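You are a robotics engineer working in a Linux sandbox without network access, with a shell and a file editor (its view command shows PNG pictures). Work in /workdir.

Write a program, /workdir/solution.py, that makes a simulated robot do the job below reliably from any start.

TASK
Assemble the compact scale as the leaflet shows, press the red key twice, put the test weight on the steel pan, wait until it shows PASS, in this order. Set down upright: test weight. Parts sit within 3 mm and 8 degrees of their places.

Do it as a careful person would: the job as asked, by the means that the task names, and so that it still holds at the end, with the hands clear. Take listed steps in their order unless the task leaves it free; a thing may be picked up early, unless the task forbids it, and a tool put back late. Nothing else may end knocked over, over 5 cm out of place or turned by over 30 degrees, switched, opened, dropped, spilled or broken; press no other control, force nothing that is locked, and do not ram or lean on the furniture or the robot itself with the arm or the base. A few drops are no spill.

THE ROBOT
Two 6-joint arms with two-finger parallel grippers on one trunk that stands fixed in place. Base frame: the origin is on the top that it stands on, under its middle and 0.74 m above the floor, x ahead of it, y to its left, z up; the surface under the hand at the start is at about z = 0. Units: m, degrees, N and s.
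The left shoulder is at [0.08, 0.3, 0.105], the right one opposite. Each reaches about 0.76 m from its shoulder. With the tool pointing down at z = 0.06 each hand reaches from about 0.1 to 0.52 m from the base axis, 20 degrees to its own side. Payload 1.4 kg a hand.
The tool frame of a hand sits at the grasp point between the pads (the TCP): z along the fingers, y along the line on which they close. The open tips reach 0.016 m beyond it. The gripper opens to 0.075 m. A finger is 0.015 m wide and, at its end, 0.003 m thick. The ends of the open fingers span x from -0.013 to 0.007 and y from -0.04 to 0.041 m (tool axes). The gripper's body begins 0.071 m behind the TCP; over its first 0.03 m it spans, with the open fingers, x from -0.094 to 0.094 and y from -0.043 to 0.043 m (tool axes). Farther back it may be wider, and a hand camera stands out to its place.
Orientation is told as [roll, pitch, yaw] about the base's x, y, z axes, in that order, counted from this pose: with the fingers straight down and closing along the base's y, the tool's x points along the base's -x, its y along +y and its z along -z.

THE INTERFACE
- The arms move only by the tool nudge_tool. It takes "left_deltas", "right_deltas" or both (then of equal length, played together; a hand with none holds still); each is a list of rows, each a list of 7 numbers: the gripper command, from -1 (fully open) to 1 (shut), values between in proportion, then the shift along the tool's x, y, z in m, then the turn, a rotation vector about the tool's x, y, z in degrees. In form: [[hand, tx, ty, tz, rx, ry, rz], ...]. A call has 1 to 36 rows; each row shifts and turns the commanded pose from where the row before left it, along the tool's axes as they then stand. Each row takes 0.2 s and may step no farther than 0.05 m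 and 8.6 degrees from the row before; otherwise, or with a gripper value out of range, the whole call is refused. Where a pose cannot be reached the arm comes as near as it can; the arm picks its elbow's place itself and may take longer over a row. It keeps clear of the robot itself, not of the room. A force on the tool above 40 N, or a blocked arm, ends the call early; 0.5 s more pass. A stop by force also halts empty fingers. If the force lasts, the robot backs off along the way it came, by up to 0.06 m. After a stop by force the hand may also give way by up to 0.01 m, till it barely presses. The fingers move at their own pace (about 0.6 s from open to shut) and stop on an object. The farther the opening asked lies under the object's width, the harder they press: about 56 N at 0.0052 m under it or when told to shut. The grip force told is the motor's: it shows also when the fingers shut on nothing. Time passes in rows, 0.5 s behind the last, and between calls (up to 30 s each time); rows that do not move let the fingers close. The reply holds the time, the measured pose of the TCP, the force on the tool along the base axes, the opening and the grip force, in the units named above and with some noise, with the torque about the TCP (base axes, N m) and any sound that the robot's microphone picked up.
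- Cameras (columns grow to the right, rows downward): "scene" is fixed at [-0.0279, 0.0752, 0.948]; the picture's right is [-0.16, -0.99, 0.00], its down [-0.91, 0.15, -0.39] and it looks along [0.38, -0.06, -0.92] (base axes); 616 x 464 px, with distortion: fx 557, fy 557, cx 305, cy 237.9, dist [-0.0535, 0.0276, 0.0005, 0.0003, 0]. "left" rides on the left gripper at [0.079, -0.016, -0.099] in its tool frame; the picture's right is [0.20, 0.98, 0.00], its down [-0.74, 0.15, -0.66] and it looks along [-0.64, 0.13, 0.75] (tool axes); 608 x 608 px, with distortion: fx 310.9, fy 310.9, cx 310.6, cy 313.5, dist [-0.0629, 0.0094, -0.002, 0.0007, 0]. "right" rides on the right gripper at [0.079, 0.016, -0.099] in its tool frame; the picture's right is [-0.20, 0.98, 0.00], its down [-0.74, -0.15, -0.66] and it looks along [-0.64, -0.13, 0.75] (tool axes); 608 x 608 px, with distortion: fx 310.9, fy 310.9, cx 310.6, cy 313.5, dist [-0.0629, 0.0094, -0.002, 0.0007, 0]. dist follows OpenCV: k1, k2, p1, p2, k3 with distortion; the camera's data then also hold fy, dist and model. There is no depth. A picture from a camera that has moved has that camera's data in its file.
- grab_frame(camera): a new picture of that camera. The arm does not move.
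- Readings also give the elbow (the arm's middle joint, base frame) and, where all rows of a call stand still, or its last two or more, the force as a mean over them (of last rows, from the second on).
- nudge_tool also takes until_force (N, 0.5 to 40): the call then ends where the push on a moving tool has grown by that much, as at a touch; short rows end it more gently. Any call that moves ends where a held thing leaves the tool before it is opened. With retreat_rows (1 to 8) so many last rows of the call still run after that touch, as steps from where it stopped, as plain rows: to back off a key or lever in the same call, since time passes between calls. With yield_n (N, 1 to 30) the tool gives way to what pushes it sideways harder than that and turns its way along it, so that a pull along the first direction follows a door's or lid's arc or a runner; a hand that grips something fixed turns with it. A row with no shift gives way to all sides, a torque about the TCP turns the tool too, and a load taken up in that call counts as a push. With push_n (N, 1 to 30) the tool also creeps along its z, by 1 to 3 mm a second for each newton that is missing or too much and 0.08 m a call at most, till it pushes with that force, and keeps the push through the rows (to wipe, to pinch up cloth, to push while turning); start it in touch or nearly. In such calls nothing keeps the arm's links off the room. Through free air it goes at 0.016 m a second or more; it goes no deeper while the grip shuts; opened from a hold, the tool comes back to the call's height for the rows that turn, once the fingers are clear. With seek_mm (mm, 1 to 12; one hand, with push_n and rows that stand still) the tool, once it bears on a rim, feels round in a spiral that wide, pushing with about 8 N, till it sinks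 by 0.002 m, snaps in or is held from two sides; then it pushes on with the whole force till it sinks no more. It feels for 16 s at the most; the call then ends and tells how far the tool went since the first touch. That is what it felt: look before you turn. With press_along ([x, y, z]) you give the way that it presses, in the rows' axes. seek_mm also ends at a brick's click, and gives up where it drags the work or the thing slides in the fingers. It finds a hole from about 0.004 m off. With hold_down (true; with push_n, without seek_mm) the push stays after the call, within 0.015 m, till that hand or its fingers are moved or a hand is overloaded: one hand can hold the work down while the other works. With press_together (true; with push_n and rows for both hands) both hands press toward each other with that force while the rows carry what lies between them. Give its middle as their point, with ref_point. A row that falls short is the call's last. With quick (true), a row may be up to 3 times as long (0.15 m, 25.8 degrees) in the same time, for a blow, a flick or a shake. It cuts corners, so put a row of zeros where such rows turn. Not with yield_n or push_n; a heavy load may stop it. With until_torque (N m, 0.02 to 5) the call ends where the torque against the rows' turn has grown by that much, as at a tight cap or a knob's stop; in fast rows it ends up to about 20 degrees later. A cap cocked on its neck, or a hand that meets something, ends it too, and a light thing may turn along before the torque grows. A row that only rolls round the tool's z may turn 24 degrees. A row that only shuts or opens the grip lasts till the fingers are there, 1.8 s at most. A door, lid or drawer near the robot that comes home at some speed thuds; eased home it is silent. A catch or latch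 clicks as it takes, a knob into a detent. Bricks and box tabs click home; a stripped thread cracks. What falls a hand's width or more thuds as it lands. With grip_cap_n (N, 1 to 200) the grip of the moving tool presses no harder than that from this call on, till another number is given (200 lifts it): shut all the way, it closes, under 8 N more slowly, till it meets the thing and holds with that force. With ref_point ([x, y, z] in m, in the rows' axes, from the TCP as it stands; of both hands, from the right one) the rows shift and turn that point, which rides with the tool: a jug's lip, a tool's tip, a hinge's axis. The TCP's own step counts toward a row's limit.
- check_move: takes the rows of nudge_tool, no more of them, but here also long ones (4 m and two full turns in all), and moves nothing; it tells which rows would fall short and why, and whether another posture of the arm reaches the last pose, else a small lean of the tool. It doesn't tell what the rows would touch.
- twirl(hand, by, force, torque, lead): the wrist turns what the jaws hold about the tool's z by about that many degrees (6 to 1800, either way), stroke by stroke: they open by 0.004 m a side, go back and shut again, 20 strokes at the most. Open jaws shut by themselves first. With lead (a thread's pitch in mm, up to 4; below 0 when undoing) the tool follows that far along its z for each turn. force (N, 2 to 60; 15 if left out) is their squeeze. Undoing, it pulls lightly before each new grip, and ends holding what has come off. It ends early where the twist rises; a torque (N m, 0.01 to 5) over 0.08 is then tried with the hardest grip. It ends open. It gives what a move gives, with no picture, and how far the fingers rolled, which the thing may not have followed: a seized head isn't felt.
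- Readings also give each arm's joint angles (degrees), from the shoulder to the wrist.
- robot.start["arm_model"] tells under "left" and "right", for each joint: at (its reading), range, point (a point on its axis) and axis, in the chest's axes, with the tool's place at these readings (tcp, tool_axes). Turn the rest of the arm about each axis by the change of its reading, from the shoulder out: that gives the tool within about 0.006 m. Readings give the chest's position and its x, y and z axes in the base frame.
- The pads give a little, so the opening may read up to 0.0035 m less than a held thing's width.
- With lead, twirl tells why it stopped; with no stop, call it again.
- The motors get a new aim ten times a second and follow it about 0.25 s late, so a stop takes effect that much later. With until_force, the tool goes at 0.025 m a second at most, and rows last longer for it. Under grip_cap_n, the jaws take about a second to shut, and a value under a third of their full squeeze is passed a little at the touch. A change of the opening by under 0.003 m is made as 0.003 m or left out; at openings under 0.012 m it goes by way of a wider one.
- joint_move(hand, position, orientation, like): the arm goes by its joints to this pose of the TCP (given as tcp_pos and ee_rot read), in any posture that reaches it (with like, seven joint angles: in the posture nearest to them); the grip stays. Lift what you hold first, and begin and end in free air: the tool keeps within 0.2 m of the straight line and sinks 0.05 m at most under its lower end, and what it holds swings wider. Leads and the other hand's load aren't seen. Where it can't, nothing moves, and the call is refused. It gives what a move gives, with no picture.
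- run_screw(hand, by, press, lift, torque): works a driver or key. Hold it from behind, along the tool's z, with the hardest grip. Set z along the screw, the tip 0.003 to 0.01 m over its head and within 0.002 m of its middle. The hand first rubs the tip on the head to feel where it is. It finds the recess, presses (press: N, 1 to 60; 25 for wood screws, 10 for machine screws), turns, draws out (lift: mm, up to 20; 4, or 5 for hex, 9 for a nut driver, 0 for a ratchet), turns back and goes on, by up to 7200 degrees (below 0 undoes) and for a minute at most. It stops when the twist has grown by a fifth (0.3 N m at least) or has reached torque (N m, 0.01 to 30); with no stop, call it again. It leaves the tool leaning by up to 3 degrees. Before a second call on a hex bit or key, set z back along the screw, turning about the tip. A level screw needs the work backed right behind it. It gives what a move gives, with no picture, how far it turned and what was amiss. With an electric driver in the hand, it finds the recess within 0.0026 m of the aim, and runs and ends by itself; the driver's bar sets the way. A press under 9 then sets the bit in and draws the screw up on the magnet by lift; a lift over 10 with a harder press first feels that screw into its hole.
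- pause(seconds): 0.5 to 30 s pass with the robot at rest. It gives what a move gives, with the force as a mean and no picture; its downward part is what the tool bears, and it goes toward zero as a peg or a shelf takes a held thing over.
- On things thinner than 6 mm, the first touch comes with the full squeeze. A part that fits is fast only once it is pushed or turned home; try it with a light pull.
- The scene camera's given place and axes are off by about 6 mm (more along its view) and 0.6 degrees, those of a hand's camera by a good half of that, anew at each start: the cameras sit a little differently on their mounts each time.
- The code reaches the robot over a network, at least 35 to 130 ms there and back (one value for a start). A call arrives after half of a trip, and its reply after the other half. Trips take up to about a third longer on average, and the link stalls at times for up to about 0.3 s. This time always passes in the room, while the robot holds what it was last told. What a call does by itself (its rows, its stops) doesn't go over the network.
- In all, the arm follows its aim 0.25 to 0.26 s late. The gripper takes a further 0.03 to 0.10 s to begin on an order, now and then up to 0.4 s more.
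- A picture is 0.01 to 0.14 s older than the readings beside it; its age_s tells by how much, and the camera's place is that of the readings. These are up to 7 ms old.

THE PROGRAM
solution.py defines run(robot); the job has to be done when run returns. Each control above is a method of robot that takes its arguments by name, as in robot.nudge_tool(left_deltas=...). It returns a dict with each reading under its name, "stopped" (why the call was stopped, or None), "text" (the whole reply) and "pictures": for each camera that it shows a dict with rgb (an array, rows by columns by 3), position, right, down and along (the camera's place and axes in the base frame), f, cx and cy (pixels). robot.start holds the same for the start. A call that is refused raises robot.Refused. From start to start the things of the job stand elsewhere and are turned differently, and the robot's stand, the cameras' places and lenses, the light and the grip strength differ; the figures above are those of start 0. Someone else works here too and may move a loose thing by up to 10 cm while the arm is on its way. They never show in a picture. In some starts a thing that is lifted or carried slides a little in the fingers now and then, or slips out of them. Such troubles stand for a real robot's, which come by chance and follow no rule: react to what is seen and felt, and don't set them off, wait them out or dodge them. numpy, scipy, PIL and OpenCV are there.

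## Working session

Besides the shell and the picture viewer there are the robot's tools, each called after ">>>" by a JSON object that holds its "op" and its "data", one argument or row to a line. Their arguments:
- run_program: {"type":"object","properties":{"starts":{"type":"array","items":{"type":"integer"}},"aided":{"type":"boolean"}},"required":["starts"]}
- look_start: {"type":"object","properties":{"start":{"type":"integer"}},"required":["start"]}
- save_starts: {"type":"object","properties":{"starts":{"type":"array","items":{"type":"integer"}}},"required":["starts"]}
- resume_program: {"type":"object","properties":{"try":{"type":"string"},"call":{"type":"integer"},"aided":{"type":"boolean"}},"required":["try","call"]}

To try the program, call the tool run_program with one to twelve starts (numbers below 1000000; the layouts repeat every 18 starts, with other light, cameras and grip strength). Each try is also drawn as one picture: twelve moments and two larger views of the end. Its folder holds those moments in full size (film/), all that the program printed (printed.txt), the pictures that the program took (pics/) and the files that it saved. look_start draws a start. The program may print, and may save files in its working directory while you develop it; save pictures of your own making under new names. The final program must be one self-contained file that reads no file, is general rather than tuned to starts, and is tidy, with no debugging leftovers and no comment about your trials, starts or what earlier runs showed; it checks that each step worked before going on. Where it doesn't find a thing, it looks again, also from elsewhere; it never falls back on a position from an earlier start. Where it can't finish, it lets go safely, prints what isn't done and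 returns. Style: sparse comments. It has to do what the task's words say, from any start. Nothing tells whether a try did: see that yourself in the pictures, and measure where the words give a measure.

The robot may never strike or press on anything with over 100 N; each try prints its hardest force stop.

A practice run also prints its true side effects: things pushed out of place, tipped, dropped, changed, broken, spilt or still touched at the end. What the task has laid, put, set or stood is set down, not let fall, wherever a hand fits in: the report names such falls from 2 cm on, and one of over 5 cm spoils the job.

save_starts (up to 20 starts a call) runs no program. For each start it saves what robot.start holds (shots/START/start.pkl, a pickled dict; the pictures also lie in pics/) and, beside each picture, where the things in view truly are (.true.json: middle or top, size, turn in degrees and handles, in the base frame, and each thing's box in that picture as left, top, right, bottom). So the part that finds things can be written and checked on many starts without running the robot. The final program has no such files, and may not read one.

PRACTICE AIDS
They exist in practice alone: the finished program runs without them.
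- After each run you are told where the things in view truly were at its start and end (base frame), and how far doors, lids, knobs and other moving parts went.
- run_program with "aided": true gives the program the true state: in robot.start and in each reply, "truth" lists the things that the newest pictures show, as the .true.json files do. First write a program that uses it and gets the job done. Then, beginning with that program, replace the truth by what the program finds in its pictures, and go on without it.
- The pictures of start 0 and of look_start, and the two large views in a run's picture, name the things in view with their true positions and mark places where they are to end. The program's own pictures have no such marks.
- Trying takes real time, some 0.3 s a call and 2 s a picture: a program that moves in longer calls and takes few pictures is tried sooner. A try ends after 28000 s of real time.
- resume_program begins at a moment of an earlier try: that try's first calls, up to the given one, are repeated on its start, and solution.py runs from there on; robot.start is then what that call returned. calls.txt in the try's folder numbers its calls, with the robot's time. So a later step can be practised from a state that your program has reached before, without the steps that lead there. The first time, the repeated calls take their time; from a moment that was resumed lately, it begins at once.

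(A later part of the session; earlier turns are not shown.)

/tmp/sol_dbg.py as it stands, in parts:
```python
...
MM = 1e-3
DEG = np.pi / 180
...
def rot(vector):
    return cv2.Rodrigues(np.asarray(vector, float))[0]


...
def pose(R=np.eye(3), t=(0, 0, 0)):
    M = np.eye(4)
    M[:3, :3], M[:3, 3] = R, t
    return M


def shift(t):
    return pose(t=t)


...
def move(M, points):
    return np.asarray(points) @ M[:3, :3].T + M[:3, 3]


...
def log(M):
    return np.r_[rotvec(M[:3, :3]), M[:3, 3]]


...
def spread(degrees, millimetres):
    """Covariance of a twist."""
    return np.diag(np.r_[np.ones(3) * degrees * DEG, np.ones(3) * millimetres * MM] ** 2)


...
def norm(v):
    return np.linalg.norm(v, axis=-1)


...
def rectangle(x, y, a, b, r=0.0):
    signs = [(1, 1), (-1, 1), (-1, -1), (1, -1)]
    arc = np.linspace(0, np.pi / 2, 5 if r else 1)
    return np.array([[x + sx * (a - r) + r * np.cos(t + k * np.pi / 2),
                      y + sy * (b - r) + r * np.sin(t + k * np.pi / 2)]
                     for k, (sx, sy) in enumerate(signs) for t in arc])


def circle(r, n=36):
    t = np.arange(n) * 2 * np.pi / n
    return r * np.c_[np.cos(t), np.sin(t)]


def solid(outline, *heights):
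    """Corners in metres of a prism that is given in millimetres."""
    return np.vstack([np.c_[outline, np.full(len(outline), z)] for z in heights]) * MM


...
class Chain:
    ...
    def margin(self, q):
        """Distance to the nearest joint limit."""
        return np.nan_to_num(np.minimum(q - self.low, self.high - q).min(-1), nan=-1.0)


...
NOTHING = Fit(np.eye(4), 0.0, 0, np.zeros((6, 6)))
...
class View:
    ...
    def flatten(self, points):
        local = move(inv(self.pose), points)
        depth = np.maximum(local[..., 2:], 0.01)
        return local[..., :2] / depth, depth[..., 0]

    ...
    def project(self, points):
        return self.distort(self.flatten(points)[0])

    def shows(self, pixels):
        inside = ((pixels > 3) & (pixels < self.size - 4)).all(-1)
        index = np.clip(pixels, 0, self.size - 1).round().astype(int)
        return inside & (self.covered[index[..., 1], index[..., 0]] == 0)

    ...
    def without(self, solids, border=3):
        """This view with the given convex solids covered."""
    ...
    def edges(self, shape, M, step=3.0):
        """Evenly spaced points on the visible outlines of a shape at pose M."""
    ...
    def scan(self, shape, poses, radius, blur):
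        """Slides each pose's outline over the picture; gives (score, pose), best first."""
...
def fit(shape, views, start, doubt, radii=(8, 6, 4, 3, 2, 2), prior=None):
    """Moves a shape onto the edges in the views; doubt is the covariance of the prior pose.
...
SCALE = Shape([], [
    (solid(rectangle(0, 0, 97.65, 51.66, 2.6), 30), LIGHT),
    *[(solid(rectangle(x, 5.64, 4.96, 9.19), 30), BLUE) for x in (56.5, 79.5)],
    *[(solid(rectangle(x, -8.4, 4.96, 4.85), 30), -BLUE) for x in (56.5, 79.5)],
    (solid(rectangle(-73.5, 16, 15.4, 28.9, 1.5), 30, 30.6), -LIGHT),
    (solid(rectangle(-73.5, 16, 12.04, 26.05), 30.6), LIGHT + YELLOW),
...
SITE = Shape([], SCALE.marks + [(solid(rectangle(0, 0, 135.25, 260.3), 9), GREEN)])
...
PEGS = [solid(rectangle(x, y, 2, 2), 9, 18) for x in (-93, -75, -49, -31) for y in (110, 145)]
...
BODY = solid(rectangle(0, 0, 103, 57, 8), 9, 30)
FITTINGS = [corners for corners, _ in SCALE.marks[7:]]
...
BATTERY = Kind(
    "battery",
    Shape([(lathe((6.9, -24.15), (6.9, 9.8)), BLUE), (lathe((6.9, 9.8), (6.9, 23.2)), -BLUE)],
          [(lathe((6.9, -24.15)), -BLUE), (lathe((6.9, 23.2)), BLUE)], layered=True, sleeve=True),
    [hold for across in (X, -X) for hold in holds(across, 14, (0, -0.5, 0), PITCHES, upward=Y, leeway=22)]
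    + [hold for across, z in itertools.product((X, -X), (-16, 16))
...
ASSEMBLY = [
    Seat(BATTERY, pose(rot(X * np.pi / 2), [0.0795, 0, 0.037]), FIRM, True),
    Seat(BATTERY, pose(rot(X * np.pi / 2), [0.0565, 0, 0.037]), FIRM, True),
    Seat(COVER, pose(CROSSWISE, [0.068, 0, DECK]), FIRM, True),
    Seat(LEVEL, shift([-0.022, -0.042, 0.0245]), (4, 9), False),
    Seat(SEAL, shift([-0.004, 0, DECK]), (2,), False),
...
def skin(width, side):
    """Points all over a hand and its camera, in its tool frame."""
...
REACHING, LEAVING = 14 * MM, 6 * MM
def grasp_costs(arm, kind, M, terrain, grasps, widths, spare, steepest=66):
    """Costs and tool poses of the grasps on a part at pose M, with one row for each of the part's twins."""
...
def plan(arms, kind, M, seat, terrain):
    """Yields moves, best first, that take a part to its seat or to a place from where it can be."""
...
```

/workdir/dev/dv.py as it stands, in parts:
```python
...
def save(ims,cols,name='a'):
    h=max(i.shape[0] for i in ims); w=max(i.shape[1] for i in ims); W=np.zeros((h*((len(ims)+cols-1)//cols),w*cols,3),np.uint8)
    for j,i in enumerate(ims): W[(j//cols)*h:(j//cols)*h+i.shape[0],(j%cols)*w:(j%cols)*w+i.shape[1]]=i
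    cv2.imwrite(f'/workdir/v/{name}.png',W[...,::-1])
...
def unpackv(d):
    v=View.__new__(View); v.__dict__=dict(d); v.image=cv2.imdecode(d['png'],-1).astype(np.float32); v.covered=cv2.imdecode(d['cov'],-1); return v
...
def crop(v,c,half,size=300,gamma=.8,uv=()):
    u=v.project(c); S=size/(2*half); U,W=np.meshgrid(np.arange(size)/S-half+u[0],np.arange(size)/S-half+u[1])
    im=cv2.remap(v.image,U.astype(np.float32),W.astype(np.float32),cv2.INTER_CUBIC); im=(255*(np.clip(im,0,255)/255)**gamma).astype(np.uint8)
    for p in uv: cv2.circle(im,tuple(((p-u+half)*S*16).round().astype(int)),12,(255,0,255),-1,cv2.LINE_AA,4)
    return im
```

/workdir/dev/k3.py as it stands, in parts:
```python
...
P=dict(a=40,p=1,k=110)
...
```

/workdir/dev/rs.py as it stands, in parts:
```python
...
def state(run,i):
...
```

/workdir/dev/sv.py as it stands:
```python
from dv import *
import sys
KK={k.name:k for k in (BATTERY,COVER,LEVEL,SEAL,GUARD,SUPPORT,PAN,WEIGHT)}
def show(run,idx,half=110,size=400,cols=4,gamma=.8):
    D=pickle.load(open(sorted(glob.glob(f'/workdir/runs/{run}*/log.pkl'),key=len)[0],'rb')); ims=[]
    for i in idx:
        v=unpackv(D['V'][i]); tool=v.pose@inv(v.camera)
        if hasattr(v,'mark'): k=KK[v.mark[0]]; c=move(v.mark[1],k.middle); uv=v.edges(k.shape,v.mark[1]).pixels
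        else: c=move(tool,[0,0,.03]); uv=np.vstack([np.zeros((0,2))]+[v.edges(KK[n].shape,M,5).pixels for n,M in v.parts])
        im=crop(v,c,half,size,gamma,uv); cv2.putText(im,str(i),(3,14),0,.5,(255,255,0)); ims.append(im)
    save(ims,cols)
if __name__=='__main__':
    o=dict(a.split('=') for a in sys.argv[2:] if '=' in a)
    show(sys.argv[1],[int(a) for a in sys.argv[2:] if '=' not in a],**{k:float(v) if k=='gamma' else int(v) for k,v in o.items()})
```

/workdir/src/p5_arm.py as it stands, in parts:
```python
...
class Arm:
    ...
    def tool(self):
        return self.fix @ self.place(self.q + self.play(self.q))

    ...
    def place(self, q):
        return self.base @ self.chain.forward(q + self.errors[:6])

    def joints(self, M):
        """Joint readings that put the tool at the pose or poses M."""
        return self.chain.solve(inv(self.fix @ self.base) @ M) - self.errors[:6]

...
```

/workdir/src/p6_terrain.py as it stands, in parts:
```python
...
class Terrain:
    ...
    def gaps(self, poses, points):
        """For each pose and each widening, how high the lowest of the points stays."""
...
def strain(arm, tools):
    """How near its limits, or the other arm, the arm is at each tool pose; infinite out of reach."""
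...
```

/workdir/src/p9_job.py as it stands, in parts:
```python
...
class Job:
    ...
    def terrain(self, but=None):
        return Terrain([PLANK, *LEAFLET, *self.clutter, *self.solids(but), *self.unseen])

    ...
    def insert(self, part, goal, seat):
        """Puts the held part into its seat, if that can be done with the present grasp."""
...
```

```bash
cd /workdir; grep -v "align\|held\|cal " runs/038_start57/log.txt | sed -n '1,60p' | cut -c1-200; cat dev/f2.py
```

```text
c64 v19 found battery 0.94 err[-1.0 0.2 0.6] tilt 166
c64 v19 found battery 0.95 err[0.0 0.3 0.3] tilt 0
c64 v19 found pan guard 0.93 err[0.3 -0.1 0.0] tilt 12
c64 v19 found dust seal 0.83 err[-0.1 0.4 -0.4] tilt 0
c64 v19 found pan support 0.96 err[0.1 0.3 1.5] tilt 0
c64 v19 found battery cover 0.89 err[1.0 0.4 -0.7] tilt 0
c64 v19 found steel pan 1.00 err[0.5 -0.1 -0.6] tilt 0
c64 v19 found bubble level 0.87 err[-0.2 0.3 0.1] tilt 0
c64 v19 found test weight 0.76 err[-0.4 -0.4 0.7] tilt 0
c72 v21 inspect battery 0.00 0 [-0.2 0.0 -0.3] err[-1.2 -77.8 0.3] tilt 152
c72 v21 ASTRAY the battery is not where it was
c104 v31 found battery 0.90 err[0.1 0.4 0.4] tilt 0
c104 v31 found battery 0.99 err[-0.6 -0.3 1.2] tilt 152
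c104 v31 found pan guard 0.93 err[-0.0 -0.3 0.7] tilt 12
c104 v31 found dust seal 0.83 err[-0.1 0.2 -0.4] tilt 0
c104 v31 found pan support 0.93 err[-0.0 0.1 1.5] tilt 0
c104 v31 found battery cover 0.95 err[1.0 0.3 -0.8] tilt 0
c104 v31 found steel pan 1.00 err[0.7 0.1 -1.2] tilt 0
c104 v31 found bubble level 0.89 err[-0.2 0.3 -0.0] tilt 0
c104 v31 found test weight 0.75 err[-0.4 -0.5 0.8] tilt 0
c112 v33 inspect battery 0.96 187 [-0.2 -0.1 0.2] err[-0.1 0.3 0.6] tilt 0
c112 v33 inspect dust seal 0.92 109 [-0.4 -1.6 -0.7] err[-0.5 -1.4 -1.0] tilt 0
c112 v33 inspect bubble level 0.94 94 [0.3 0.8 2.1] err[0.2 1.1 2.0] tilt 0
c112 v33 PLAN battery left 4.69 False 14.00 14.00 [81.0 3.9 48.3] [-0.2 -0.2 -1.0]
c118 v34 hover True 0.98 89 [0.6 0.0 -0.0] [0.3 -1.0 0.1]
c119 v34 down [0.0 -0.0 -0.0 0.2 -0.4 -0.6]
c121 v34 shut 12.90 14.00 38.20
c129 v37 off [-2.7 0.8 -0.8] [0.9 -0.0 -0.3]
c132 v38 off [-0.9 1.2 -0.4] [-0.2 0.0 -0.0]
c135 v39 off [-0.5 -0.2 -0.7] [-0.2 0.0 0.1]
c137 v40 within 6.50 [0.0 -0.2 5.9] [-0.5 0.0 0.1] [1.1 0.3 3.8] 
c138 v40 push 5 [-0.0 0.6 4.5] [-0.1 0.0 0.1] [0.7 0.1 3.9] 
c139 v40 push 8 [-0.5 1.3 1.0] [0.2 -0.0 0.3] [1.2 -0.7 6.5] 
c140 v40 push 12 [-0.8 1.4 -1.6] [0.4 -0.0 0.3] [-0.9 1.7 10.9] snap
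c143 v40 DONE battery
c143 v40 ASTRAY there is no way to take the battery
c175 v50 found battery 0.97 err[-0.6 -0.2 0.8] tilt 152
c175 v50 found pan guard 0.90 err[0.1 -0.2 0.7] tilt 12
c175 v50 found dust seal 0.84 err[-0.2 0.3 -0.5] tilt 0
c175 v50 found pan support 0.90 err[0.0 0.0 1.4] tilt 0
c175 v50 found battery cover 0.95 err[0.9 0.5 -0.7] tilt 0
c175 v50 found steel pan 1.00 err[0.7 0.2 -1.1] tilt 0
c175 v50 found bubble level 0.87 err[-0.2 0.3 -0.1] tilt 0
c175 v50 found test weight 0.75 err[-0.4 -0.5 1.0] tilt 0
c175 v50 ASTRAY there is no way to take the battery
c209 v60 found battery 0.99 err[-0.6 -0.3 1.0] tilt 152
c209 v60 found pan guard 0.93 err[-0.0 -0.3 0.6] tilt 12
c209 v60 found dust seal 0.83 err[-0.2 0.3 -0.5] tilt 0
c209 v60 found pan support 0.91 err[-0.0 0.0 1.5] tilt 0
c209 v60 found battery cover 0.95 err[0.9 0.4 -0.8] tilt 0
c209 v60 found steel pan 1.00 err[0.8 0.2 -1.2] tilt 0
c209 v60 found bubble level 0.90 err[-0.2 0.3 -0.0] tilt 0
c209 v60 found test weight 0.74 err[-0.3 -0.4 0.8] tilt 0
c209 v60 ASTRAY there is no way to take the battery
c243 v70 found battery 0.94 err[-0.6 -0.2 1.0] tilt 152
c243 v70 found pan guard 0.90 err[0.1 -0.2 0.5] tilt 12
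c243 v70 found dust seal 0.82 err[-0.2 0.3 -0.4] tilt 0
c243 v70 found pan support 0.93 err[-0.0 0.0 1.4] tilt 0
c243 v70 found battery cover 0.96 err[1.0 0.5 -0.9] tilt 0
c243 v70 found steel pan 1.00 err[0.6 0.2 -1.0] tilt 0
from rs import *
def plans(job,part,seat,n=3):
    t=time.time(); T=job.terrain(part)
    for s in itertools.islice(plan(job.arms,part.kind,part.pose,seat.pose,T),n):
        print('  ',s.arm.side,round(s.cost,1),s.staged,s.width,s.spare,s.tool[:3,2].round(2),(s.place[:3,3]/MM).round(),s.place[:3,2].round(2))
    print('  time',time.time()-t)
D=pickle.load(open('/workdir/runs/032_start41/log.pkl','rb'))
for idx,i in (([92,93],93),([100,101],100)):
    job,arm,part,v=state('032_start41',i); part=[p for p in job.loose if p.kind is LEVEL][0]
    r=polish(LEVEL,[unpackv(D['V'][k]) for k in idx],part.pose); print(idx,r.score,r.count,part.pose[:3,2].round(2),r.pose[:3,2].round(2)); part.pose=r.pose
    plans(job,part,ASSEMBLY[3],2)
job,arm,part,v=state('032_start39',24)
D=pickle.load(open('/workdir/runs/032_start39/log.pkl','rb'))
for rng in (range(25,35),list(range(25,35))+list(range(43,53))):
    V=[unpackv(D['V'][k]) for k in rng]
    r=detect(BATTERY,[w.without(job.clutter+job.solids(part),1) for w in V]); print(r.score,r.count,r.pose.round(3))
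part.pose=r.pose; part.arm=None; plans(job,part,ASSEMBLY[0])
```

View /workdir/runs/038_start57/film.png

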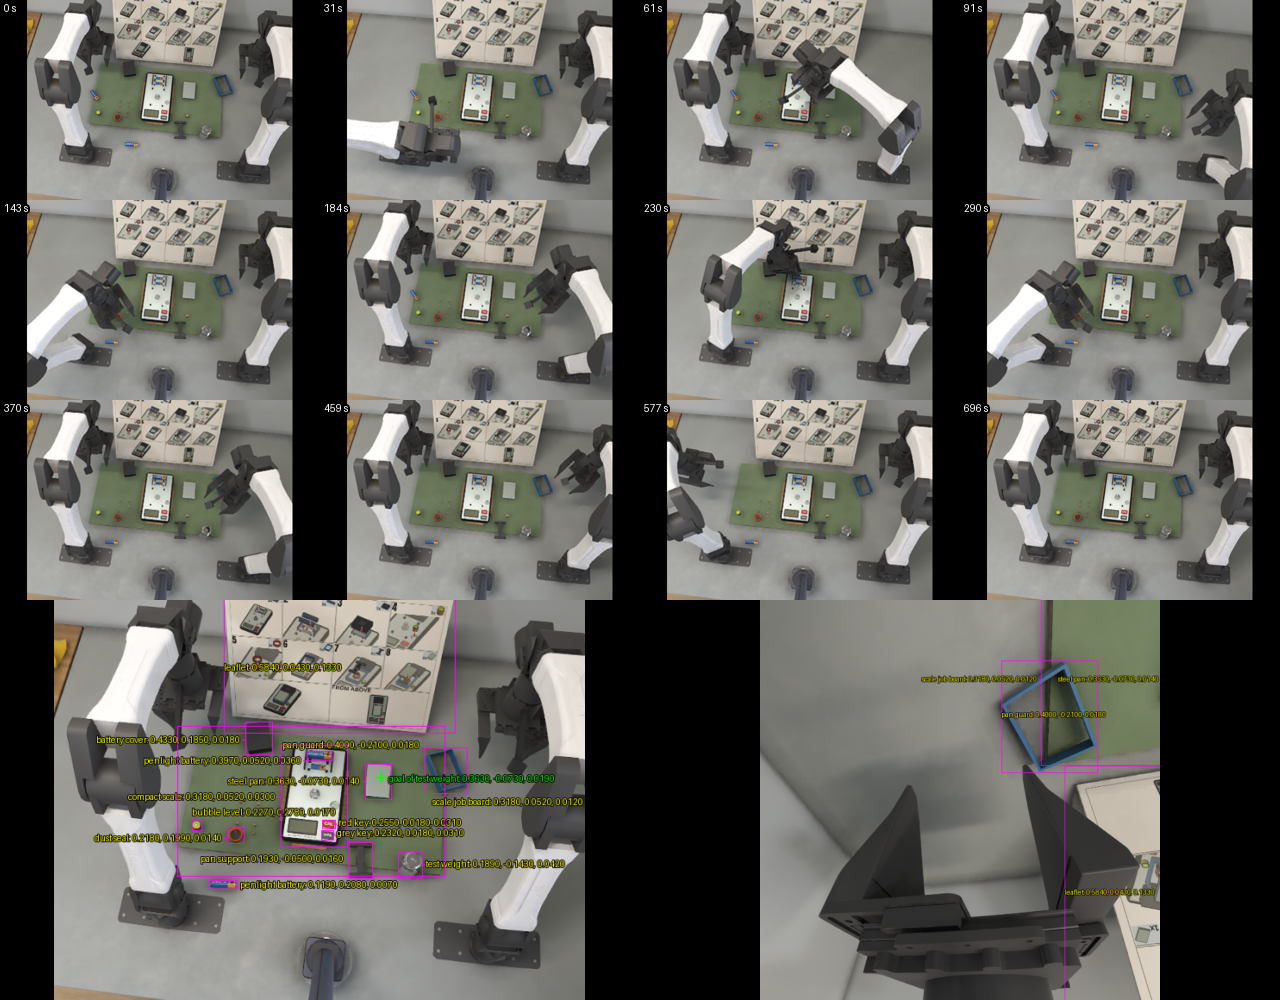

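```bash
cd /workdir/dev; cat > /tmp/a.py <<'E'
import sys; sys.path.insert(0,'/workdir/dev')
from rs import *
job,arm,part,v=state('038_start57',51)
part=[p for p in job.loose if p.kind is BATTERY and p.pose[0,3]<-0.1][0]
job.loose=[p for p in job.loose if p is part or p.kind is not BATTERY]
print(part.pose.round(3)); T=job.terrain(part); kind=BATTERY
for a in job.arms:
    tools=part.pose@kind.twins[:,None]@kind.grasps
    tilt=np.arccos(np.clip(-tools[...,2,2],-1,1))/DEG
    ok=tilt<66
    s1=strain(a,tools); s2=strain(a,shift(35*MM*Z)@tools)
    print(a.side,a.foot[:3,3].round(3),ok.sum(),(ok&np.isfinite(s1)).sum(),(ok&np.isfinite(s1+s2)).sum())
    q=a.joints(tools); m=a.chain.margin(q)/DEG
    print(' margin ok',(ok&(m>2)).sum(),' stretch ok',(ok&(m>2)&(q[...,2]>22*DEG)).sum(), a.chain.low/DEG,a.chain.high/DEG)
    for sp in (REACHING,LEAVING):
        c,_=grasp_costs(a,kind,part.pose,T,kind.grasps,kind.widths,sp); print('  ',np.isfinite(c).sum(),c.min())
    for t,g in np.argwhere(ok&(m>2))[::12][:25]:
        print('    ',t,g,tools[t,g,:3,2].round(2),(q[t,g]/DEG).round(),s1[t,g].round(1),s2[t,g].round(1),(T.gaps(tools[t,g][None],skin(0.02,a.side))[0]/MM).round(1))
E
python3 /tmp/a.py
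```

```text
Traceback (most recent call last):
  File "/tmp/a.py", line 4, in <module>
    part=[p for p in job.loose if p.kind is BATTERY and p.pose[0,3]<-0.1][0]
         ~~~~~~~~~~~~~~~~~~~~~~~~~~~~~~~~~~~~~~~~~~~~~~~~~~~~~~~~~~~~~~~~^^^
IndexError: list index out of range
```

```bash
cd /workdir/dev; python3 - <<'E'
from rs import *
D=pickle.load(open('/workdir/runs/038_start57/log.pkl','rb'))
for i in (33,40,41,50,51): print(i,[(n[:7],(M[:3,3]*1000).round()) for n,M in D['V'][i]['parts']])
E
sed -i "s/state('038_start57',51)/state('038_start57',40)/" /tmp/a.py; python3 /tmp/a.py
```

```text
33 [('battery', array([-18., 256.,  16.])), ('battery', array([-200.,  156.,    8.])), ('pan gua', array([  82., -260.,   10.])), ('dust se', array([-100.,  147.,    9.])), ('pan sup', array([-125., -102.,   11.])), ('battery', array([116., 133.,   8.])), ('steel p', array([  46., -125.,    8.])), ('bubble ', array([-91., 226.,   9.])), ('test we', array([-129., -196.,   10.]))]
40 [('battery', array([80., -0., 43.])), ('battery', array([-200.,  156.,    8.])), ('pan gua', array([  82., -260.,   10.])), ('dust se', array([-100.,  147.,    9.])), ('pan sup', array([-125., -102.,   11.])), ('battery', array([116., 133.,   8.])), ('steel p', array([  46., -125.,    8.])), ('bubble ', array([-91., 226.,   9.])), ('test we', array([-129., -196.,   10.]))]
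41 [('battery', array([80.,  0., 37.]))]
50 [('battery', array([80.,  0., 37.]))]
51 [('battery', array([80.,  0., 37.]))]
[[ 0.002  0.997  0.082 -0.2  ]
 [ 0.009  0.082 -0.997  0.156]
 [-1.     0.003 -0.008  0.008]
 [ 0.     0.     0.     1.   ]]
left [-0.246  0.242  0.064] 624 431 346
 margin ok 431  stretch ok 431 [-148.  -88.    2.  -88.    2. -118.] [173. 118. 175.  88. 178. 118.]
   0 inf
   0 inf
     4 0 [-0.69 -0.58 -0.43] [  6.  25. 134.  79.  49. -81.] 0.1 inf [-12.9 -12.9 -89. ]
     4 19 [-0.65 -0.64 -0.41] [ -1.  25. 136.  80.  51. -86.] 0.2 inf [ -14.6  -14.6 -123.7]
     5 3 [-0.77 -0.2  -0.61] [ 25.  21. 129.  78.  59. -68.] 0.0 inf [-6.6 -6.6 -6.6]
     5 19 [-0.59 -0.63 -0.5 ] [ -1.  17. 139.  77.  51. -85.] 0.0 inf [ -91.6 -104.6 -126.1]
     6 3 [-0.68 -0.19 -0.7 ] [ 27.  13. 133.  74.  61. -64.] 0.0 0.5 [-7.9 -7.9 -7.9]
     6 16 [-0.61 -0.45 -0.65] [-10.  10. 147.  71.  70.  88.] 0.0 0.4 [-119.3 -129.  -130.1]
     7 0 [-0.47 -0.56 -0.68] [  9.  -2. 145.  69.  50. -74.] 0.0 0.1 [ -94.   -94.  -104.5]
     7 14 [-0.59 -0.18 -0.79] [  6.  -0. 145.  73.  76. 100.] 0.0 0.6 [ -99.2  -99.2 -108. ]
     7 30 [-0.6  -0.04 -0.8 ] [  8.   1. 143.  76.  82. 102.] 0.0 1.8 [-109.5 -115.3 -124.5]
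     8 5 [-0.5   0.11 -0.86] [ 44.   6. 133.  70.  73. -46.] 0.0 0.1 [-10.7 -10.7 -27.1]
     8 20 [-0.5  -0.03 -0.87] [ 36.  -1. 138.  69.  71. -53.] 0.0 0.0 [-37.6 -37.6 -37.6]
     8 37 [-0.21 -0.85 -0.49] [-38.  20. 161.  56.  58.  58.] 0.0 0.0 [-194.6 -194.6 -197.3]
     9 14 [-0.36 -0.16 -0.92] [  9. -20. 152.  71.  77. 104.] 0.0 0.3 [-107.2 -107.2 -114.1]
     9 26 [-0.36  0.57 -0.74] [ 63.  27. 119.  78.  86. -30.] 0.0 1.8 [-13.5 -13.5 -13.5]
     10 5 [-0.26  0.13 -0.96] [ 53.  -5. 138.  64.  81. -33.] 0.0 0.0 [-27.1 -27.1 -31.5]
     10 23 [-0.07 -0.83 -0.55] [-10. -25. 161.  68.  36. -97.] 0.0 0.2 [-169.2 -169.2 -169.2]
     11 1 [-0.08 -0.41 -0.91] [ 34. -41. 155.  59.  67. -47.] 0.0 0.0 [-86.8 -86.8 -97.1]
     11 19 [-0.06 -0.59 -0.81] [  5. -44. 158.  70.  54. -77.] 0.0 0.0 [-127.2 -128.  -136.1]
     11 36 [-0.06 -0.59 -0.81] [-24. -28. 166.  64.  60.  69.] 0.1 0.0 [-141.2 -141.2 -141.2]
     12 8 [-0.04  0.54 -0.84] [ 71.  14. 130.  70.  97. -12.] 0.0 0.0 [-17.4 -17.4 -17.4]
     12 27 [-0.07  0.83 -0.55] [ 74.  40. 113.  84.  99.  -6.] 1.6 inf [-37. -37. -37.]
     13 5 [ 0.12  0.16 -0.98] [ 72. -15. 144.  59.  98. -11.] 0.0 0.0 [-36.1 -36.1 -36.1]
     13 24 [ 0.16 -0.57 -0.81] [ 46. -70. 164.  56.  73. -35.] 0.0 0.0 [-119.8 -119.8 -119.8]
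     14 2 [ 0.27 -0.25 -0.93] [ 77. -50. 158.  56. 101. -11.] 0.0 0.0 [-79.2 -79.2 -88.4]
     14 22 [ 0.08  0.84 -0.53] [ 76.  36. 123.  79. 106.   7.] 0.1 1.8 [ -40.8  -40.8 -529.1]
right [-0.251 -0.358  0.064] 624 120 109
 margin ok 121  stretch ok 120 [-148.  -88.    2.  -88.    2. -118.] [173. 118. 175.  88. 178. 118.]
   0 inf
   0 inf
     4 9 [-0.77  0.47 -0.42] [66. 59. 62. 42. 25.  0.] 0.8 0.9 [-13.8 -13.8 -25.2]
     7 29 [-0.54  0.55 -0.64] [71. 47. 74. 29. 45.  1.] 1.2 1.2 [-10.1 -10.1 -10.1]
     9 28 [-0.28  0.81 -0.51] [ 74.  31. 109. -17.  60.   8.] 1.1 1.1 [-19.6 -19.6 -19.6]
     11 10 [-0.15  0.4  -0.9 ] [80. 44. 68. 44. 76. -9.] 0.7 0.9 [-52.1 -55.3 -64.8]
     12 34 [-0.05  0.59 -0.8 ] [82. 29. 97. 17. 81. -9.] 0.1 0.1 [-16.  -17.6 -17.6]
     14 10 [ 0.2   0.43 -0.88] [ 89.  40.  76.  36. 100. -11.] 0.7 0.7 [-68.  -73.4 -79. ]
     15 12 [ 0.37  0.18 -0.91] [ 92.  63.  34.  71. 111.  -6.] 2.3 inf [-109.5 -109.5 -115.6]
     16 29 [ 0.36  0.63 -0.69] [ 94.  34.  94.   9. 112. -19.] 1.1 1.1 [ -67.   -69.3 -107.3]
     17 34 [ 0.44  0.63 -0.64] [ 96.  30. 106.   1. 120. -22.] 0.1 0.1 [ -22.7  -22.7 -571.4]
     19 10 [ 0.69  0.47 -0.55] [101.  44.  84.  19. 139. -19.] 0.7 0.7 [ -81.6  -81.6 -571.8]
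     20 39 [ 0.86  0.08 -0.5 ] [ 99.  64.  40.  80. 149.  99.] 2.1 inf [-116.  -119.5 -127. ]
```

```bash
cd /workdir/dev; cat > /tmp/b.py <<'E'
import sys; sys.path.insert(0,'/workdir/dev')
from rs import *
for r in sorted(glob.glob('/workdir/runs/038*')):
    name=r.split('/')[-1]; D=pickle.load(open(r+'/log.pkl','rb'))
    job,arm,part,v=state(name,20)
    out=[((D['base'][:3,3]+D['S'])/MM).round()]
    for a,y in zip(job.arms,(.3,-.3)):
        p=a.chain.points[0]
        out.append(((move(a.base,p)-p+D['S'])/MM).round())
    print(name,*out, a.chain.points[0].round(3))
D=pickle.load(open('/workdir/runs/038_start57/log.pkl','rb'))
ims=[]
base=shift(-D['S'])
for i,d in enumerate(D['V'][:52]):
    v=unpackv(d); c=np.array([-.215,.17,0.])
    uv=v.project(c)
    if v.shows(uv) and norm(v.flatten(c)[0])<1.0:
        pts=np.vstack([np.linspace(a,b,12) for z in (0,20) for a,b in zip(solid(rectangle(60,300,40,102),z),np.roll(solid(rectangle(60,300,40,102),z),1,0))])
        im=crop(v,c,120,400,.6,v.project(move(base,pts))); cv2.putText(im,str(i),(3,14),0,.5,(255,255,0)); ims.append(im)
print(len(ims)); save(ims[:6],3)
E
python3 /tmp/b.py
```

```text
038_start48 [14. -5.  0.] [14. -0. -0.] [-5. -4. -1.] [ 0.06  -0.3    0.064]
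038_start51 [-8. -5.  0.] [-1. -0.  1.] [ 4. -1. -1.] [ 0.06  -0.3    0.064]
038_start53 [-4. -8.  0.] [ 1. -3. -0.] [14. -1. -2.] [ 0.06  -0.3    0.064]
038_start54 [ 6. -2.  0.] [-13.   1.   2.] [ 6.  1. -2.] [ 0.06  -0.3    0.064]
038_start55 [  7. -19.   0.] [ 9.  3. -2.] [ 2. -1. -0.] [ 0.06  -0.3    0.064]
038_start56 [17. -2.  0.] [14.  3. -2.] [5. 1. 0.] [ 0.06  -0.3    0.064]
038_start57 [ 9. -5.  0.] [-7. -1.  1.] [ 7.  0. -1.] [ 0.06  -0.3    0.064]
038_start58 [  9. -10.   0.] [ 8. -0. -1.] [-1. -0. -1.] [ 0.06  -0.3    0.064]
038_start59 [-3. -8.  0.] [-12.  -1.   0.] [10. -3. -3.] [ 0.06  -0.3    0.064]
038_start60 [-1.  4.  0.] [ 2.  0. -1.] [-16.  -1.   2.] [ 0.06  -0.3    0.064]
038_start61 [-10.  -4.   0.] [10. -0. -0.] [-3. -0. -1.] [ 0.06  -0.3    0.064]
038_start8 [-7.  8.  0.] [-2. -2. -2.] [15. -6. -0.] [ 0.06  -0.3    0.064]
15
```

View /workdir/v/a.png

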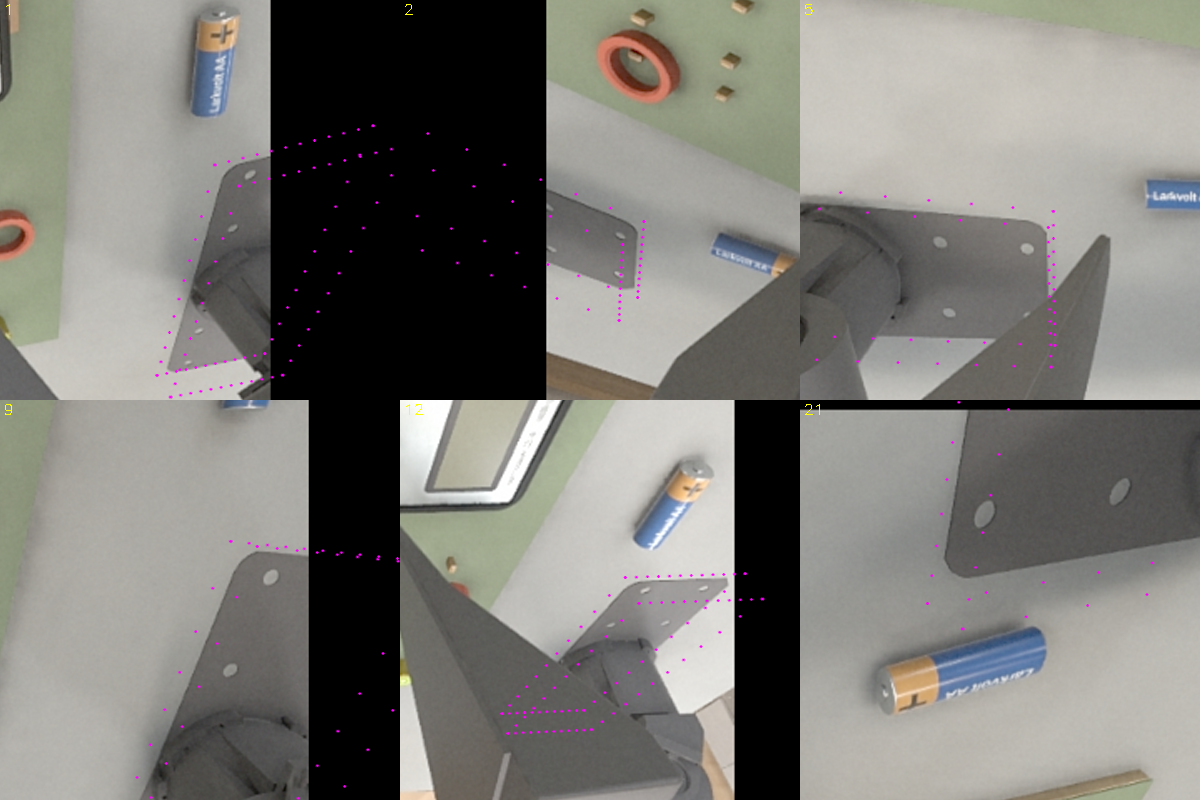

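```bash
cd /workdir; cp -r src src_v6; cat dev/ed.py; cat dev/load.py; cat build.py; cd dev; cat > /tmp/a.py <<'E'
import sys; sys.path.insert(0,'/workdir/dev')
from rs import *
def plans(job,part,seat,n=3):
    t=time.time(); T=job.terrain(part)
    for s in itertools.islice(plan(job.arms,part.kind,part.pose,seat.pose,T),n):
        print('  ',s.arm.side,round(s.cost,1),s.staged,s.width,s.spare,s.tool[:3,2].round(2),(s.place[:3,3]/MM).round(),(s.arm.joints(s.tool)/DEG).round())
    print('  time',time.time()-t)
job,arm,part,v=state('038_start57',40)
D=pickle.load(open('/workdir/runs/038_start57/log.pkl','rb'))
part=[p for p in job.loose if p.kind is BATTERY and p.pose[0,3]<-0.1][0]
job.loose=[p for p in job.loose if p is part or p.kind is not BATTERY]
for base in (D['base'],shift(-D['S'])):
  for h in (20,2.5,0):
    ST=[solid(circle(52), 0, 600), *[solid(rectangle(60, y, 40, 102), 0, h) for y in (-300, 300)], *[solid(circle(58) + [66, y], 0, 150) for y in (-300, 300)]]
    job.stand=[move(base,c) for c in ST]; job.clutter=[BODY,*FITTINGS,*PEGS,*job.stand]
    print(h); plans(job,part,ASSEMBLY[1],4)
E
python3 /tmp/a.py
```

```text
def sub(f,a,b,n=1):
    f=f if '/' in f else __import__('glob').glob('/workdir/src/p%s_*.py'%f)[0]
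    s=open(f).read(); assert s.count(a)>=1,(f,a); assert n==0 or s.count(a)==n,(f,a,s.count(a)); open(f,'w').write(s.replace(a,b))
def span(f,a,b,new):
    f=__import__('glob').glob('/workdir/src/p%s_*.py'%f)[0]
    s=open(f).read(); assert s.count(a)==1,(a,s.count(a)); i=s.index(a); j=s.index(b,i) if b else len(s); open(f,'w').write(s[:i]+new+s[j:])
import glob,numpy as np
np.set_printoptions(suppress=True,linewidth=200)
for _f in sorted(glob.glob('/workdir/src/p*.py')):
    exec(compile(open(_f).read(),_f,'exec'))
import glob,sys,re
s=''.join(open(f).read().rstrip('\n')+'\n' if i==0 else '\n\n'+open(f).read().strip('\n')+'\n' for i,f in enumerate(sorted(glob.glob('/workdir/src/p*.py'))))
if 'final' in sys.argv:
    s=''.join(l for l in s.splitlines(True) if '#dbg' not in l)
else:
    s+='\n\n'+open('/workdir/dev/dbg.py').read()
    for a in sys.argv[1:]: s+='\n\n'+open(a).read()
compile(s,'solution.py','exec')
open('/workdir/solution.py','w').write(s); print(len(s.splitlines()),'lines')
20
  time 5.346344232559204
2.5
   left 5.5 True 0.014 0.014 [-0.15  0.53 -0.84] [ 26. 122.  26.] [ 67.  15. 129.  71.  93. -19.]
   left 5.5 True 0.014 0.014 [-0.15  0.53 -0.84] [ 22. 123.  26.] [ 67.  15. 129.  71.  93. -19.]
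   left 5.5 True 0.014 0.014 [-0.15  0.53 -0.84] [  2. 200.  26.] [ 67.  15. 129.  71.  93. -19.]
   left 5.5 True 0.014 0.014 [-0.15  0.53 -0.84] [ -2. 201.  26.] [ 67.  15. 129.  71.  93. -19.]
  time 5.266867637634277
0
   left 5.5 True 0.014 0.014 [-0.15  0.53 -0.84] [ 26. 122.  26.] [ 67.  15. 129.  71.  93. -19.]
   left 5.5 True 0.014 0.014 [-0.15  0.53 -0.84] [ 22. 123.  26.] [ 67.  15. 129.  71.  93. -19.]
   left 5.5 True 0.014 0.014 [-0.15  0.53 -0.84] [  2. 200.  26.] [ 67.  15. 129.  71.  93. -19.]
   left 5.5 True 0.014 0.014 [-0.15  0.53 -0.84] [ -2. 201.  26.] [ 67.  15. 129.  71.  93. -19.]
  time 5.1358325481414795
20
   left 8.9 True 0.014 0.006 [-0.15  0.4  -0.9 ] [ 25. 121.  27.] [ 65.   7. 133.  68.  91. -21.]
   left 8.9 True 0.014 0.006 [-0.15  0.4  -0.9 ] [ 22. 122.  27.] [ 65.   7. 133.  68.  91. -21.]
   left 8.9 True 0.014 0.006 [-0.15  0.4  -0.9 ] [  1. 199.  27.] [ 65.   7. 133.  68.  91. -21.]
   left 8.9 True 0.014 0.006 [-0.15  0.4  -0.9 ] [ -2. 200.  27.] [ 65.   7. 133.  68.  91. -21.]
  time 5.421828031539917
2.5
   left 4.9 True 0.014 0.014 [-0.15  0.4  -0.9 ] [ 25. 121.  27.] [ 65.   7. 133.  68.  91. -21.]
   left 4.9 True 0.014 0.014 [-0.15  0.4  -0.9 ] [ 22. 122.  27.] [ 65.   7. 133.  68.  91. -21.]
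   left 4.9 True 0.014 0.014 [-0.15  0.4  -0.9 ] [  1. 199.  27.] [ 65.   7. 133.  68.  91. -21.]
   left 4.9 True 0.014 0.014 [-0.15  0.4  -0.9 ] [ -2. 200.  27.] [ 65.   7. 133.  68.  91. -21.]
  time 5.484010934829712
0
   left 4.9 True 0.014 0.014 [-0.15  0.4  -0.9 ] [ 25. 121.  27.] [ 65.   7. 133.  68.  91. -21.]
   left 4.9 True 0.014 0.014 [-0.15  0.4  -0.9 ] [ 22. 122.  27.] [ 65.   7. 133.  68.  91. -21.]
   left 4.9 True 0.014 0.014 [-0.15  0.4  -0.9 ] [  1. 199.  27.] [ 65.   7. 133.  68.  91. -21.]
   left 4.9 True 0.014 0.014 [-0.15  0.4  -0.9 ] [ -2. 200.  27.] [ 65.   7. 133.  68.  91. -21.]
  time 5.439762115478516
```

```bash
cd /workdir/dev; cat > /tmp/c.py <<'E'
import sys; sys.path.insert(0,'/workdir/dev')
from rs import *
def follow(view,parts):
    n=len(view.edges(SCALE,np.eye(4)).points)
    guesses=[pose(rot(Z*yaw*DEG),[*place,0]) for place in circle(0.02,4) for yaw in range(-9,10,3)]
    best=NOTHING
    for _,M in view.scan(SCALE,guesses,45,3.0)[:3]:
        sol=[move(M@P if np.abs(P[:2,3]).max()<.09 and abs(P[1,3])<.05 and P[2,3]<.05 and not(nm=='test weight') else P,c) for nm,P in parts for c in KK[nm].solids]
        found=fit(SITE,[view.without(sol)],M,spread([.1,.1,3],[5,5,.5]),(8,6,4,3,2,2))
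        best=max(best,found,key=lambda f:f.score*min(1,f.count/150))
    return n,best
for r in sys.argv[1:]:
  for f in sorted(glob.glob(f'/workdir/runs/{r}*/log.pkl')):
    D=pickle.load(open(f,'rb')); cnt=0; tt=0
    for i,d in enumerate(D['V']):
        if not d['known'] and i>8:
            v=unpackv(d); t=time.time(); n,b=follow(v,d['parts']); cnt+=1; tt+=time.time()-t
            if b.score>.55 and b.count>60: print('  ',i,n,round(d['score'],2),'->',round(b.score,2),b.count,(log(b.pose)/np.r_[[DEG]*3,[MM]*3]).round(1))
    print(f.split('/')[-2],len(D['V']),cnt,round(tt,1))
E
python3 /tmp/c.py 038
```

```text
038_start48 125 0 0
038_start51 113 0 0
   136 790 0.42 -> 0.88 439 [-0.1  0.2 -0.3 -0.3 -5.5 -2.9]
   137 772 0.43 -> 0.89 440 [-0.1  0.1 -0.  -1.1 -4.1 -2.9]
   139 772 0.45 -> 0.9 437 [-0.1  0.2 -0.1 -1.2 -4.2 -3. ]
   140 302 0.44 -> 0.81 477 [-0.1  0.1 -0.   0.2 -4.5 -2.1]
   163 363 0.58 -> 0.76 186 [  0.1   0.1  -0.1 -51.   -2.7  -0.4]
038_start53 185 7 5.5
   122 393 0.5 -> 0.71 130 [-0.   0.   0.6 -3.5  0.   0.3]
038_start54 137 2 1.3
   118 754 0.22 -> 0.89 451 [-0.3  0.3 -0.  -2.5 27.1 -2. ]
   119 742 0.24 -> 0.91 444 [-0.2  0.1 -0.2 -3.4 27.5 -2.5]
   120 750 0.25 -> 0.92 482 [-0.2  0.3 -0.1 -2.8 27.3 -2.1]
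   121 750 0.25 -> 0.91 441 [-0.2  0.1 -0.2 -3.1 27.3 -2.5]
   122 738 0.44 -> 0.97 627 [-0.   0.1 -0.3  0.1 27.5  0.1]
   123 665 0.25 -> 0.97 602 [-0.1  0.1 -0.4 -0.4 27.3  0.5]
   124 371 0.53 -> 0.97 608 [-0.2  0.  -0.2 -0.5 28.1 -0.4]
   125 329 0.54 -> 0.99 457 [-0.1  0.1 -0.3 -1.2 27.7 -1. ]
   128 333 0.59 -> 0.99 468 [-0.1 -0.  -0.3 -0.6 27.8 -0.6]
   129 345 0.54 -> 0.99 516 [-0.1  0.1 -0.3 -0.3 26.7  0.3]
   130 221 0.53 -> 0.96 240 [ 0.   0.1 -0.2 -1.5 26.4  0.7]
   132 308 0.5 -> 0.95 362 [ 0.  -0.  -0.  -1.3 26.8  0.4]
   133 273 0.42 -> 0.97 297 [-0.1  0.1 -0.1 -1.3 27.1  0.4]
   134 684 0.48 -> 0.98 784 [-0.2  0.1 -0.3 -0.6 27.1  0.5]
   135 665 0.55 -> 0.99 661 [-0.1  0.1 -0.3  0.  27.8 -0.4]
   136 626 0.48 -> 0.98 729 [-0.1  0.1 -0.1 -1.7 27.8 -0.4]
   137 611 0.49 -> 0.95 643 [ 0.   0.  -0.4 -0.4 27.7 -0.6]
   139 318 0.58 -> 0.99 440 [ 0.   0.1 -0.3 -0.  26.7 -0.1]
   140 366 0.22 -> 0.99 298 [-0.1  0.2 -0.  -2.6 28.4 -0.5]
   141 305 0.53 -> 0.92 481 [ 0.  -0.1 -0.4  0.5 26.2 -0.3]
   142 778 0.32 -> 0.95 596 [-0.   0.1 -0.1  0.2 27.5 -0.3]
   143 778 0.34 -> 0.98 743 [-0.1 -0.1 -0.3 -0.8 27.6 -0.1]
   144 456 0.24 -> 0.98 259 [-0.1 -0.  -0.3 -1.5 28.1  0.8]
   145 368 0.19 -> 0.86 357 [-0.2 -0.1 -0.5 -1.  27.  -0.2]
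   151 123 0.43 -> 0.98 320 [-0.   0.1 -0.6 -1.6 26.2 -0.3]
   152 341 0.45 -> 0.96 431 [-0.  -0.1 -0.4 -0.8 25.5 -0.1]
   153 84 0.49 -> 0.98 448 [ 0.  -0.  -0.2  0.  26.7 -1. ]
   155 14 0.56 -> 0.96 436 [-0.   0.1 -0.2 -2.7 25.5 -0.9]
   156 826 0.47 -> 0.95 693 [ 0.2  0.3 -0.2 -0.3 30.  -1.8]
   157 813 0.48 -> 0.96 693 [ 0.3  0.2 -0.1  0.4 29.7 -2.1]
   158 818 0.48 -> 0.95 690 [ 0.3  0.1 -0.2  0.2 29.7 -2.1]
   159 821 0.47 -> 0.96 701 [ 0.3  0.2 -0.1  0.1 29.5 -2.2]
   160 744 0.48 -> 0.98 848 [-0.1  0.  -0.2 -0.5 27.5 -0.1]
   161 778 0.47 -> 0.98 795 [-0.1  0.1 -0.4 -1.3 27.4 -0.5]
   164 204 0.37 -> 0.99 319 [ 0.   0.  -0.2 -0.2 26.7 -0.4]
   165 364 0.54 -> 0.93 460 [ 0.1  0.  -0.1 -0.9 28.2 -0.7]
   166 462 0.56 -> 0.96 628 [ 0.1 -0.1 -0.3 -2.  27.6 -1.2]
   167 345 0.55 -> 0.97 489 [-0.1  0.1 -0.3 -0.6 27.   0.3]
   168 224 0.49 -> 0.92 231 [ 0.   0.1 -0.3 -0.9 26.1  0.1]
   170 311 0.5 -> 0.95 364 [-0.  -0.  -0.  -1.6 27.1  0.6]
   171 283 0.43 -> 0.91 279 [-0.1  0.  -0.1 -0.8 26.7  0.6]
   172 687 0.48 -> 0.99 791 [-0.2  0.1 -0.2 -0.2 27.2 -0.1]
   173 672 0.56 -> 0.97 650 [-0.1  0.1 -0.2  0.3 27.8 -0.4]
   174 626 0.49 -> 0.97 724 [-0.   0.1 -0.3 -2.5 27.3 -0.8]
   175 610 0.49 -> 0.96 651 [-0.   0.  -0.6 -0.9 27.4 -0.6]
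   176 478 0.59 -> 0.99 496 [-0.1  0.  -0.4 -0.9 27.4 -0.8]
   177 656 0.47 -> 0.98 726 [-0.1  0.  -0.2 -1.2 27.1 -0.4]
   178 698 0.31 -> 0.95 599 [-0.1  0.  -0.5 -0.9 27.1 -1.1]
   180 898 0.5 -> 0.98 521 [-0.1  0.1 -0.1  0.1 28.5 -0.4]
   181 803 0.19 -> 1.0 448 [-0.1  0.  -0.3 -0.9 27.6  0.1]
   182 375 0.54 -> 0.98 623 [-0.2  0.1 -0.2 -0.6 28.  -0.4]
   183 329 0.54 -> 0.99 460 [-0.1  0.  -0.1 -0.1 28.  -0.9]
   187 339 0.56 -> 0.98 494 [-0.1  0.1 -0.3 -0.6 26.8  0.2]
   190 310 0.51 -> 0.95 361 [ 0.  -0.  -0.  -1.3 26.9  0.3]
   191 259 0.43 -> 0.9 277 [-0.   0.1 -0.1 -0.8 26.3  0.4]
   192 0 0.56 -> 1.0 233 [-0.   0.  -0.2 -0.8 27.3  0. ]
   193 155 0.42 -> 0.95 442 [ 0.  -0.  -0.5 -1.1 26.3 -0.4]
   194 46 0.6 -> 0.97 293 [ 0.   0.1 -0.3 -1.6 27.6 -1.5]
   196 673 0.51 -> 0.98 719 [-0.1  0.1 -0.4 -0.8 26.4 -0.2]
   197 634 0.44 -> 0.97 681 [-0.1  0.  -0.4 -0.2 28.3 -0.3]
   198 633 0.39 -> 0.95 700 [-0.2  0.1 -0.2 -1.4 27.4 -0.3]
   199 669 0.56 -> 0.98 652 [-0.1  0.1 -0.2 -0.7 27.3 -0.2]
   200 675 0.42 -> 0.99 684 [-0.2  0.  -0.3 -1.5 27.2 -0.8]
   201 427 0.55 -> 0.96 683 [-0.1  0.1 -0.1 -0.3 28.2 -0.9]
   202 364 0.54 -> 0.95 465 [ 0.   0.  -0.4 -0.5 28.1 -0.9]
   203 560 0.55 -> 0.96 615 [ 0.1 -0.  -0.4 -0.4 27.5 -0.7]
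   206 179 0.32 -> 0.99 297 [ 0.  -0.  -0.3  0.  28.3 -0.3]
   208 332 0.47 -> 1.0 369 [ 0.1  0.  -0.3 -0.4 26.8 -0.3]
   209 321 0.6 -> 0.86 313 [-0.1  0.2  0.1 -3.4 26.5 -0.7]
   210 109 0.24 -> 0.82 98 [-0.   0.  -0.3 -1.1 26.2  0.2]
   212 164 0.48 -> 0.98 322 [-0.   0.1 -0.4 -1.4 26.8  0.1]
   213 301 0.43 -> 0.93 370 [ 0.1  0.  -0.3 -0.2 27.2 -0.3]
   214 518 0.43 -> 0.98 470 [-0.1  0.  -0.2 -0.7 27.3  0.1]
   215 513 0.32 -> 0.99 458 [-0.1 -0.1 -0.2 -1.  28.2 -0.2]
   216 514 0.31 -> 0.99 463 [-0.2 -0.1 -0.2 -0.8 28.3 -0.1]
   217 513 0.32 -> 0.99 475 [-0.1 -0.1 -0.1 -0.7 28.5 -0.3]
   218 114 0.34 -> 0.99 293 [ 0.  -0.  -0.3 -0.4 25.8 -0.7]
   220 264 0.49 -> 1.0 276 [ 0.   0.  -0.4 -1.7 28.   0.7]
   222 360 0.49 -> 0.78 215 [ 0.1  0.1 -0.2 -2.2 30.  -0.7]
   223 152 0.41 -> 0.96 228 [ 0.1  0.  -0.3 -0.3 28.2 -0.6]
   224 344 0.33 -> 0.99 377 [ 0.   0.1 -0.3 -1.4 27.5  0.1]
   225 243 0.58 -> 0.97 336 [-0.1  0.2 -0.3 -1.9 26.9 -0.2]
   226 473 0.45 -> 0.87 226 [-0.1  0.  -0.4 -1.1 27.6 -0.1]
   227 177 0.27 -> 0.77 180 [ 0.   0.1 -0.4 -2.5 28.   0.2]
   228 343 0.39 -> 0.92 312 [ 0.   0.1 -0.3 -0.7 26.   1.2]
   229 231 0.34 -> 0.9 219 [ 0.1  0.2 -0.1 -3.  26.8 -0.2]
   231 169 0.43 -> 1.0 361 [ 0.  -0.  -0.3 -0.4 26.4 -0.2]
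   232 249 0.44 -> 1.0 239 [ 0.   0.  -0.5 -2.2 26.   0. ]
038_start55 234 107 65.4
038_start56 120 0 0
038_start57 141 0 0
038_start58 137 1 0.7
038_start59 127 0 0
038_start60 142 0 0
   22 227 0.6 -> 0.58 161 [ 0.1  0.1 -0.3 -0.7 -0.1 -0.2]
038_start61 124 3 1.7
038_start8 105 0 0
```

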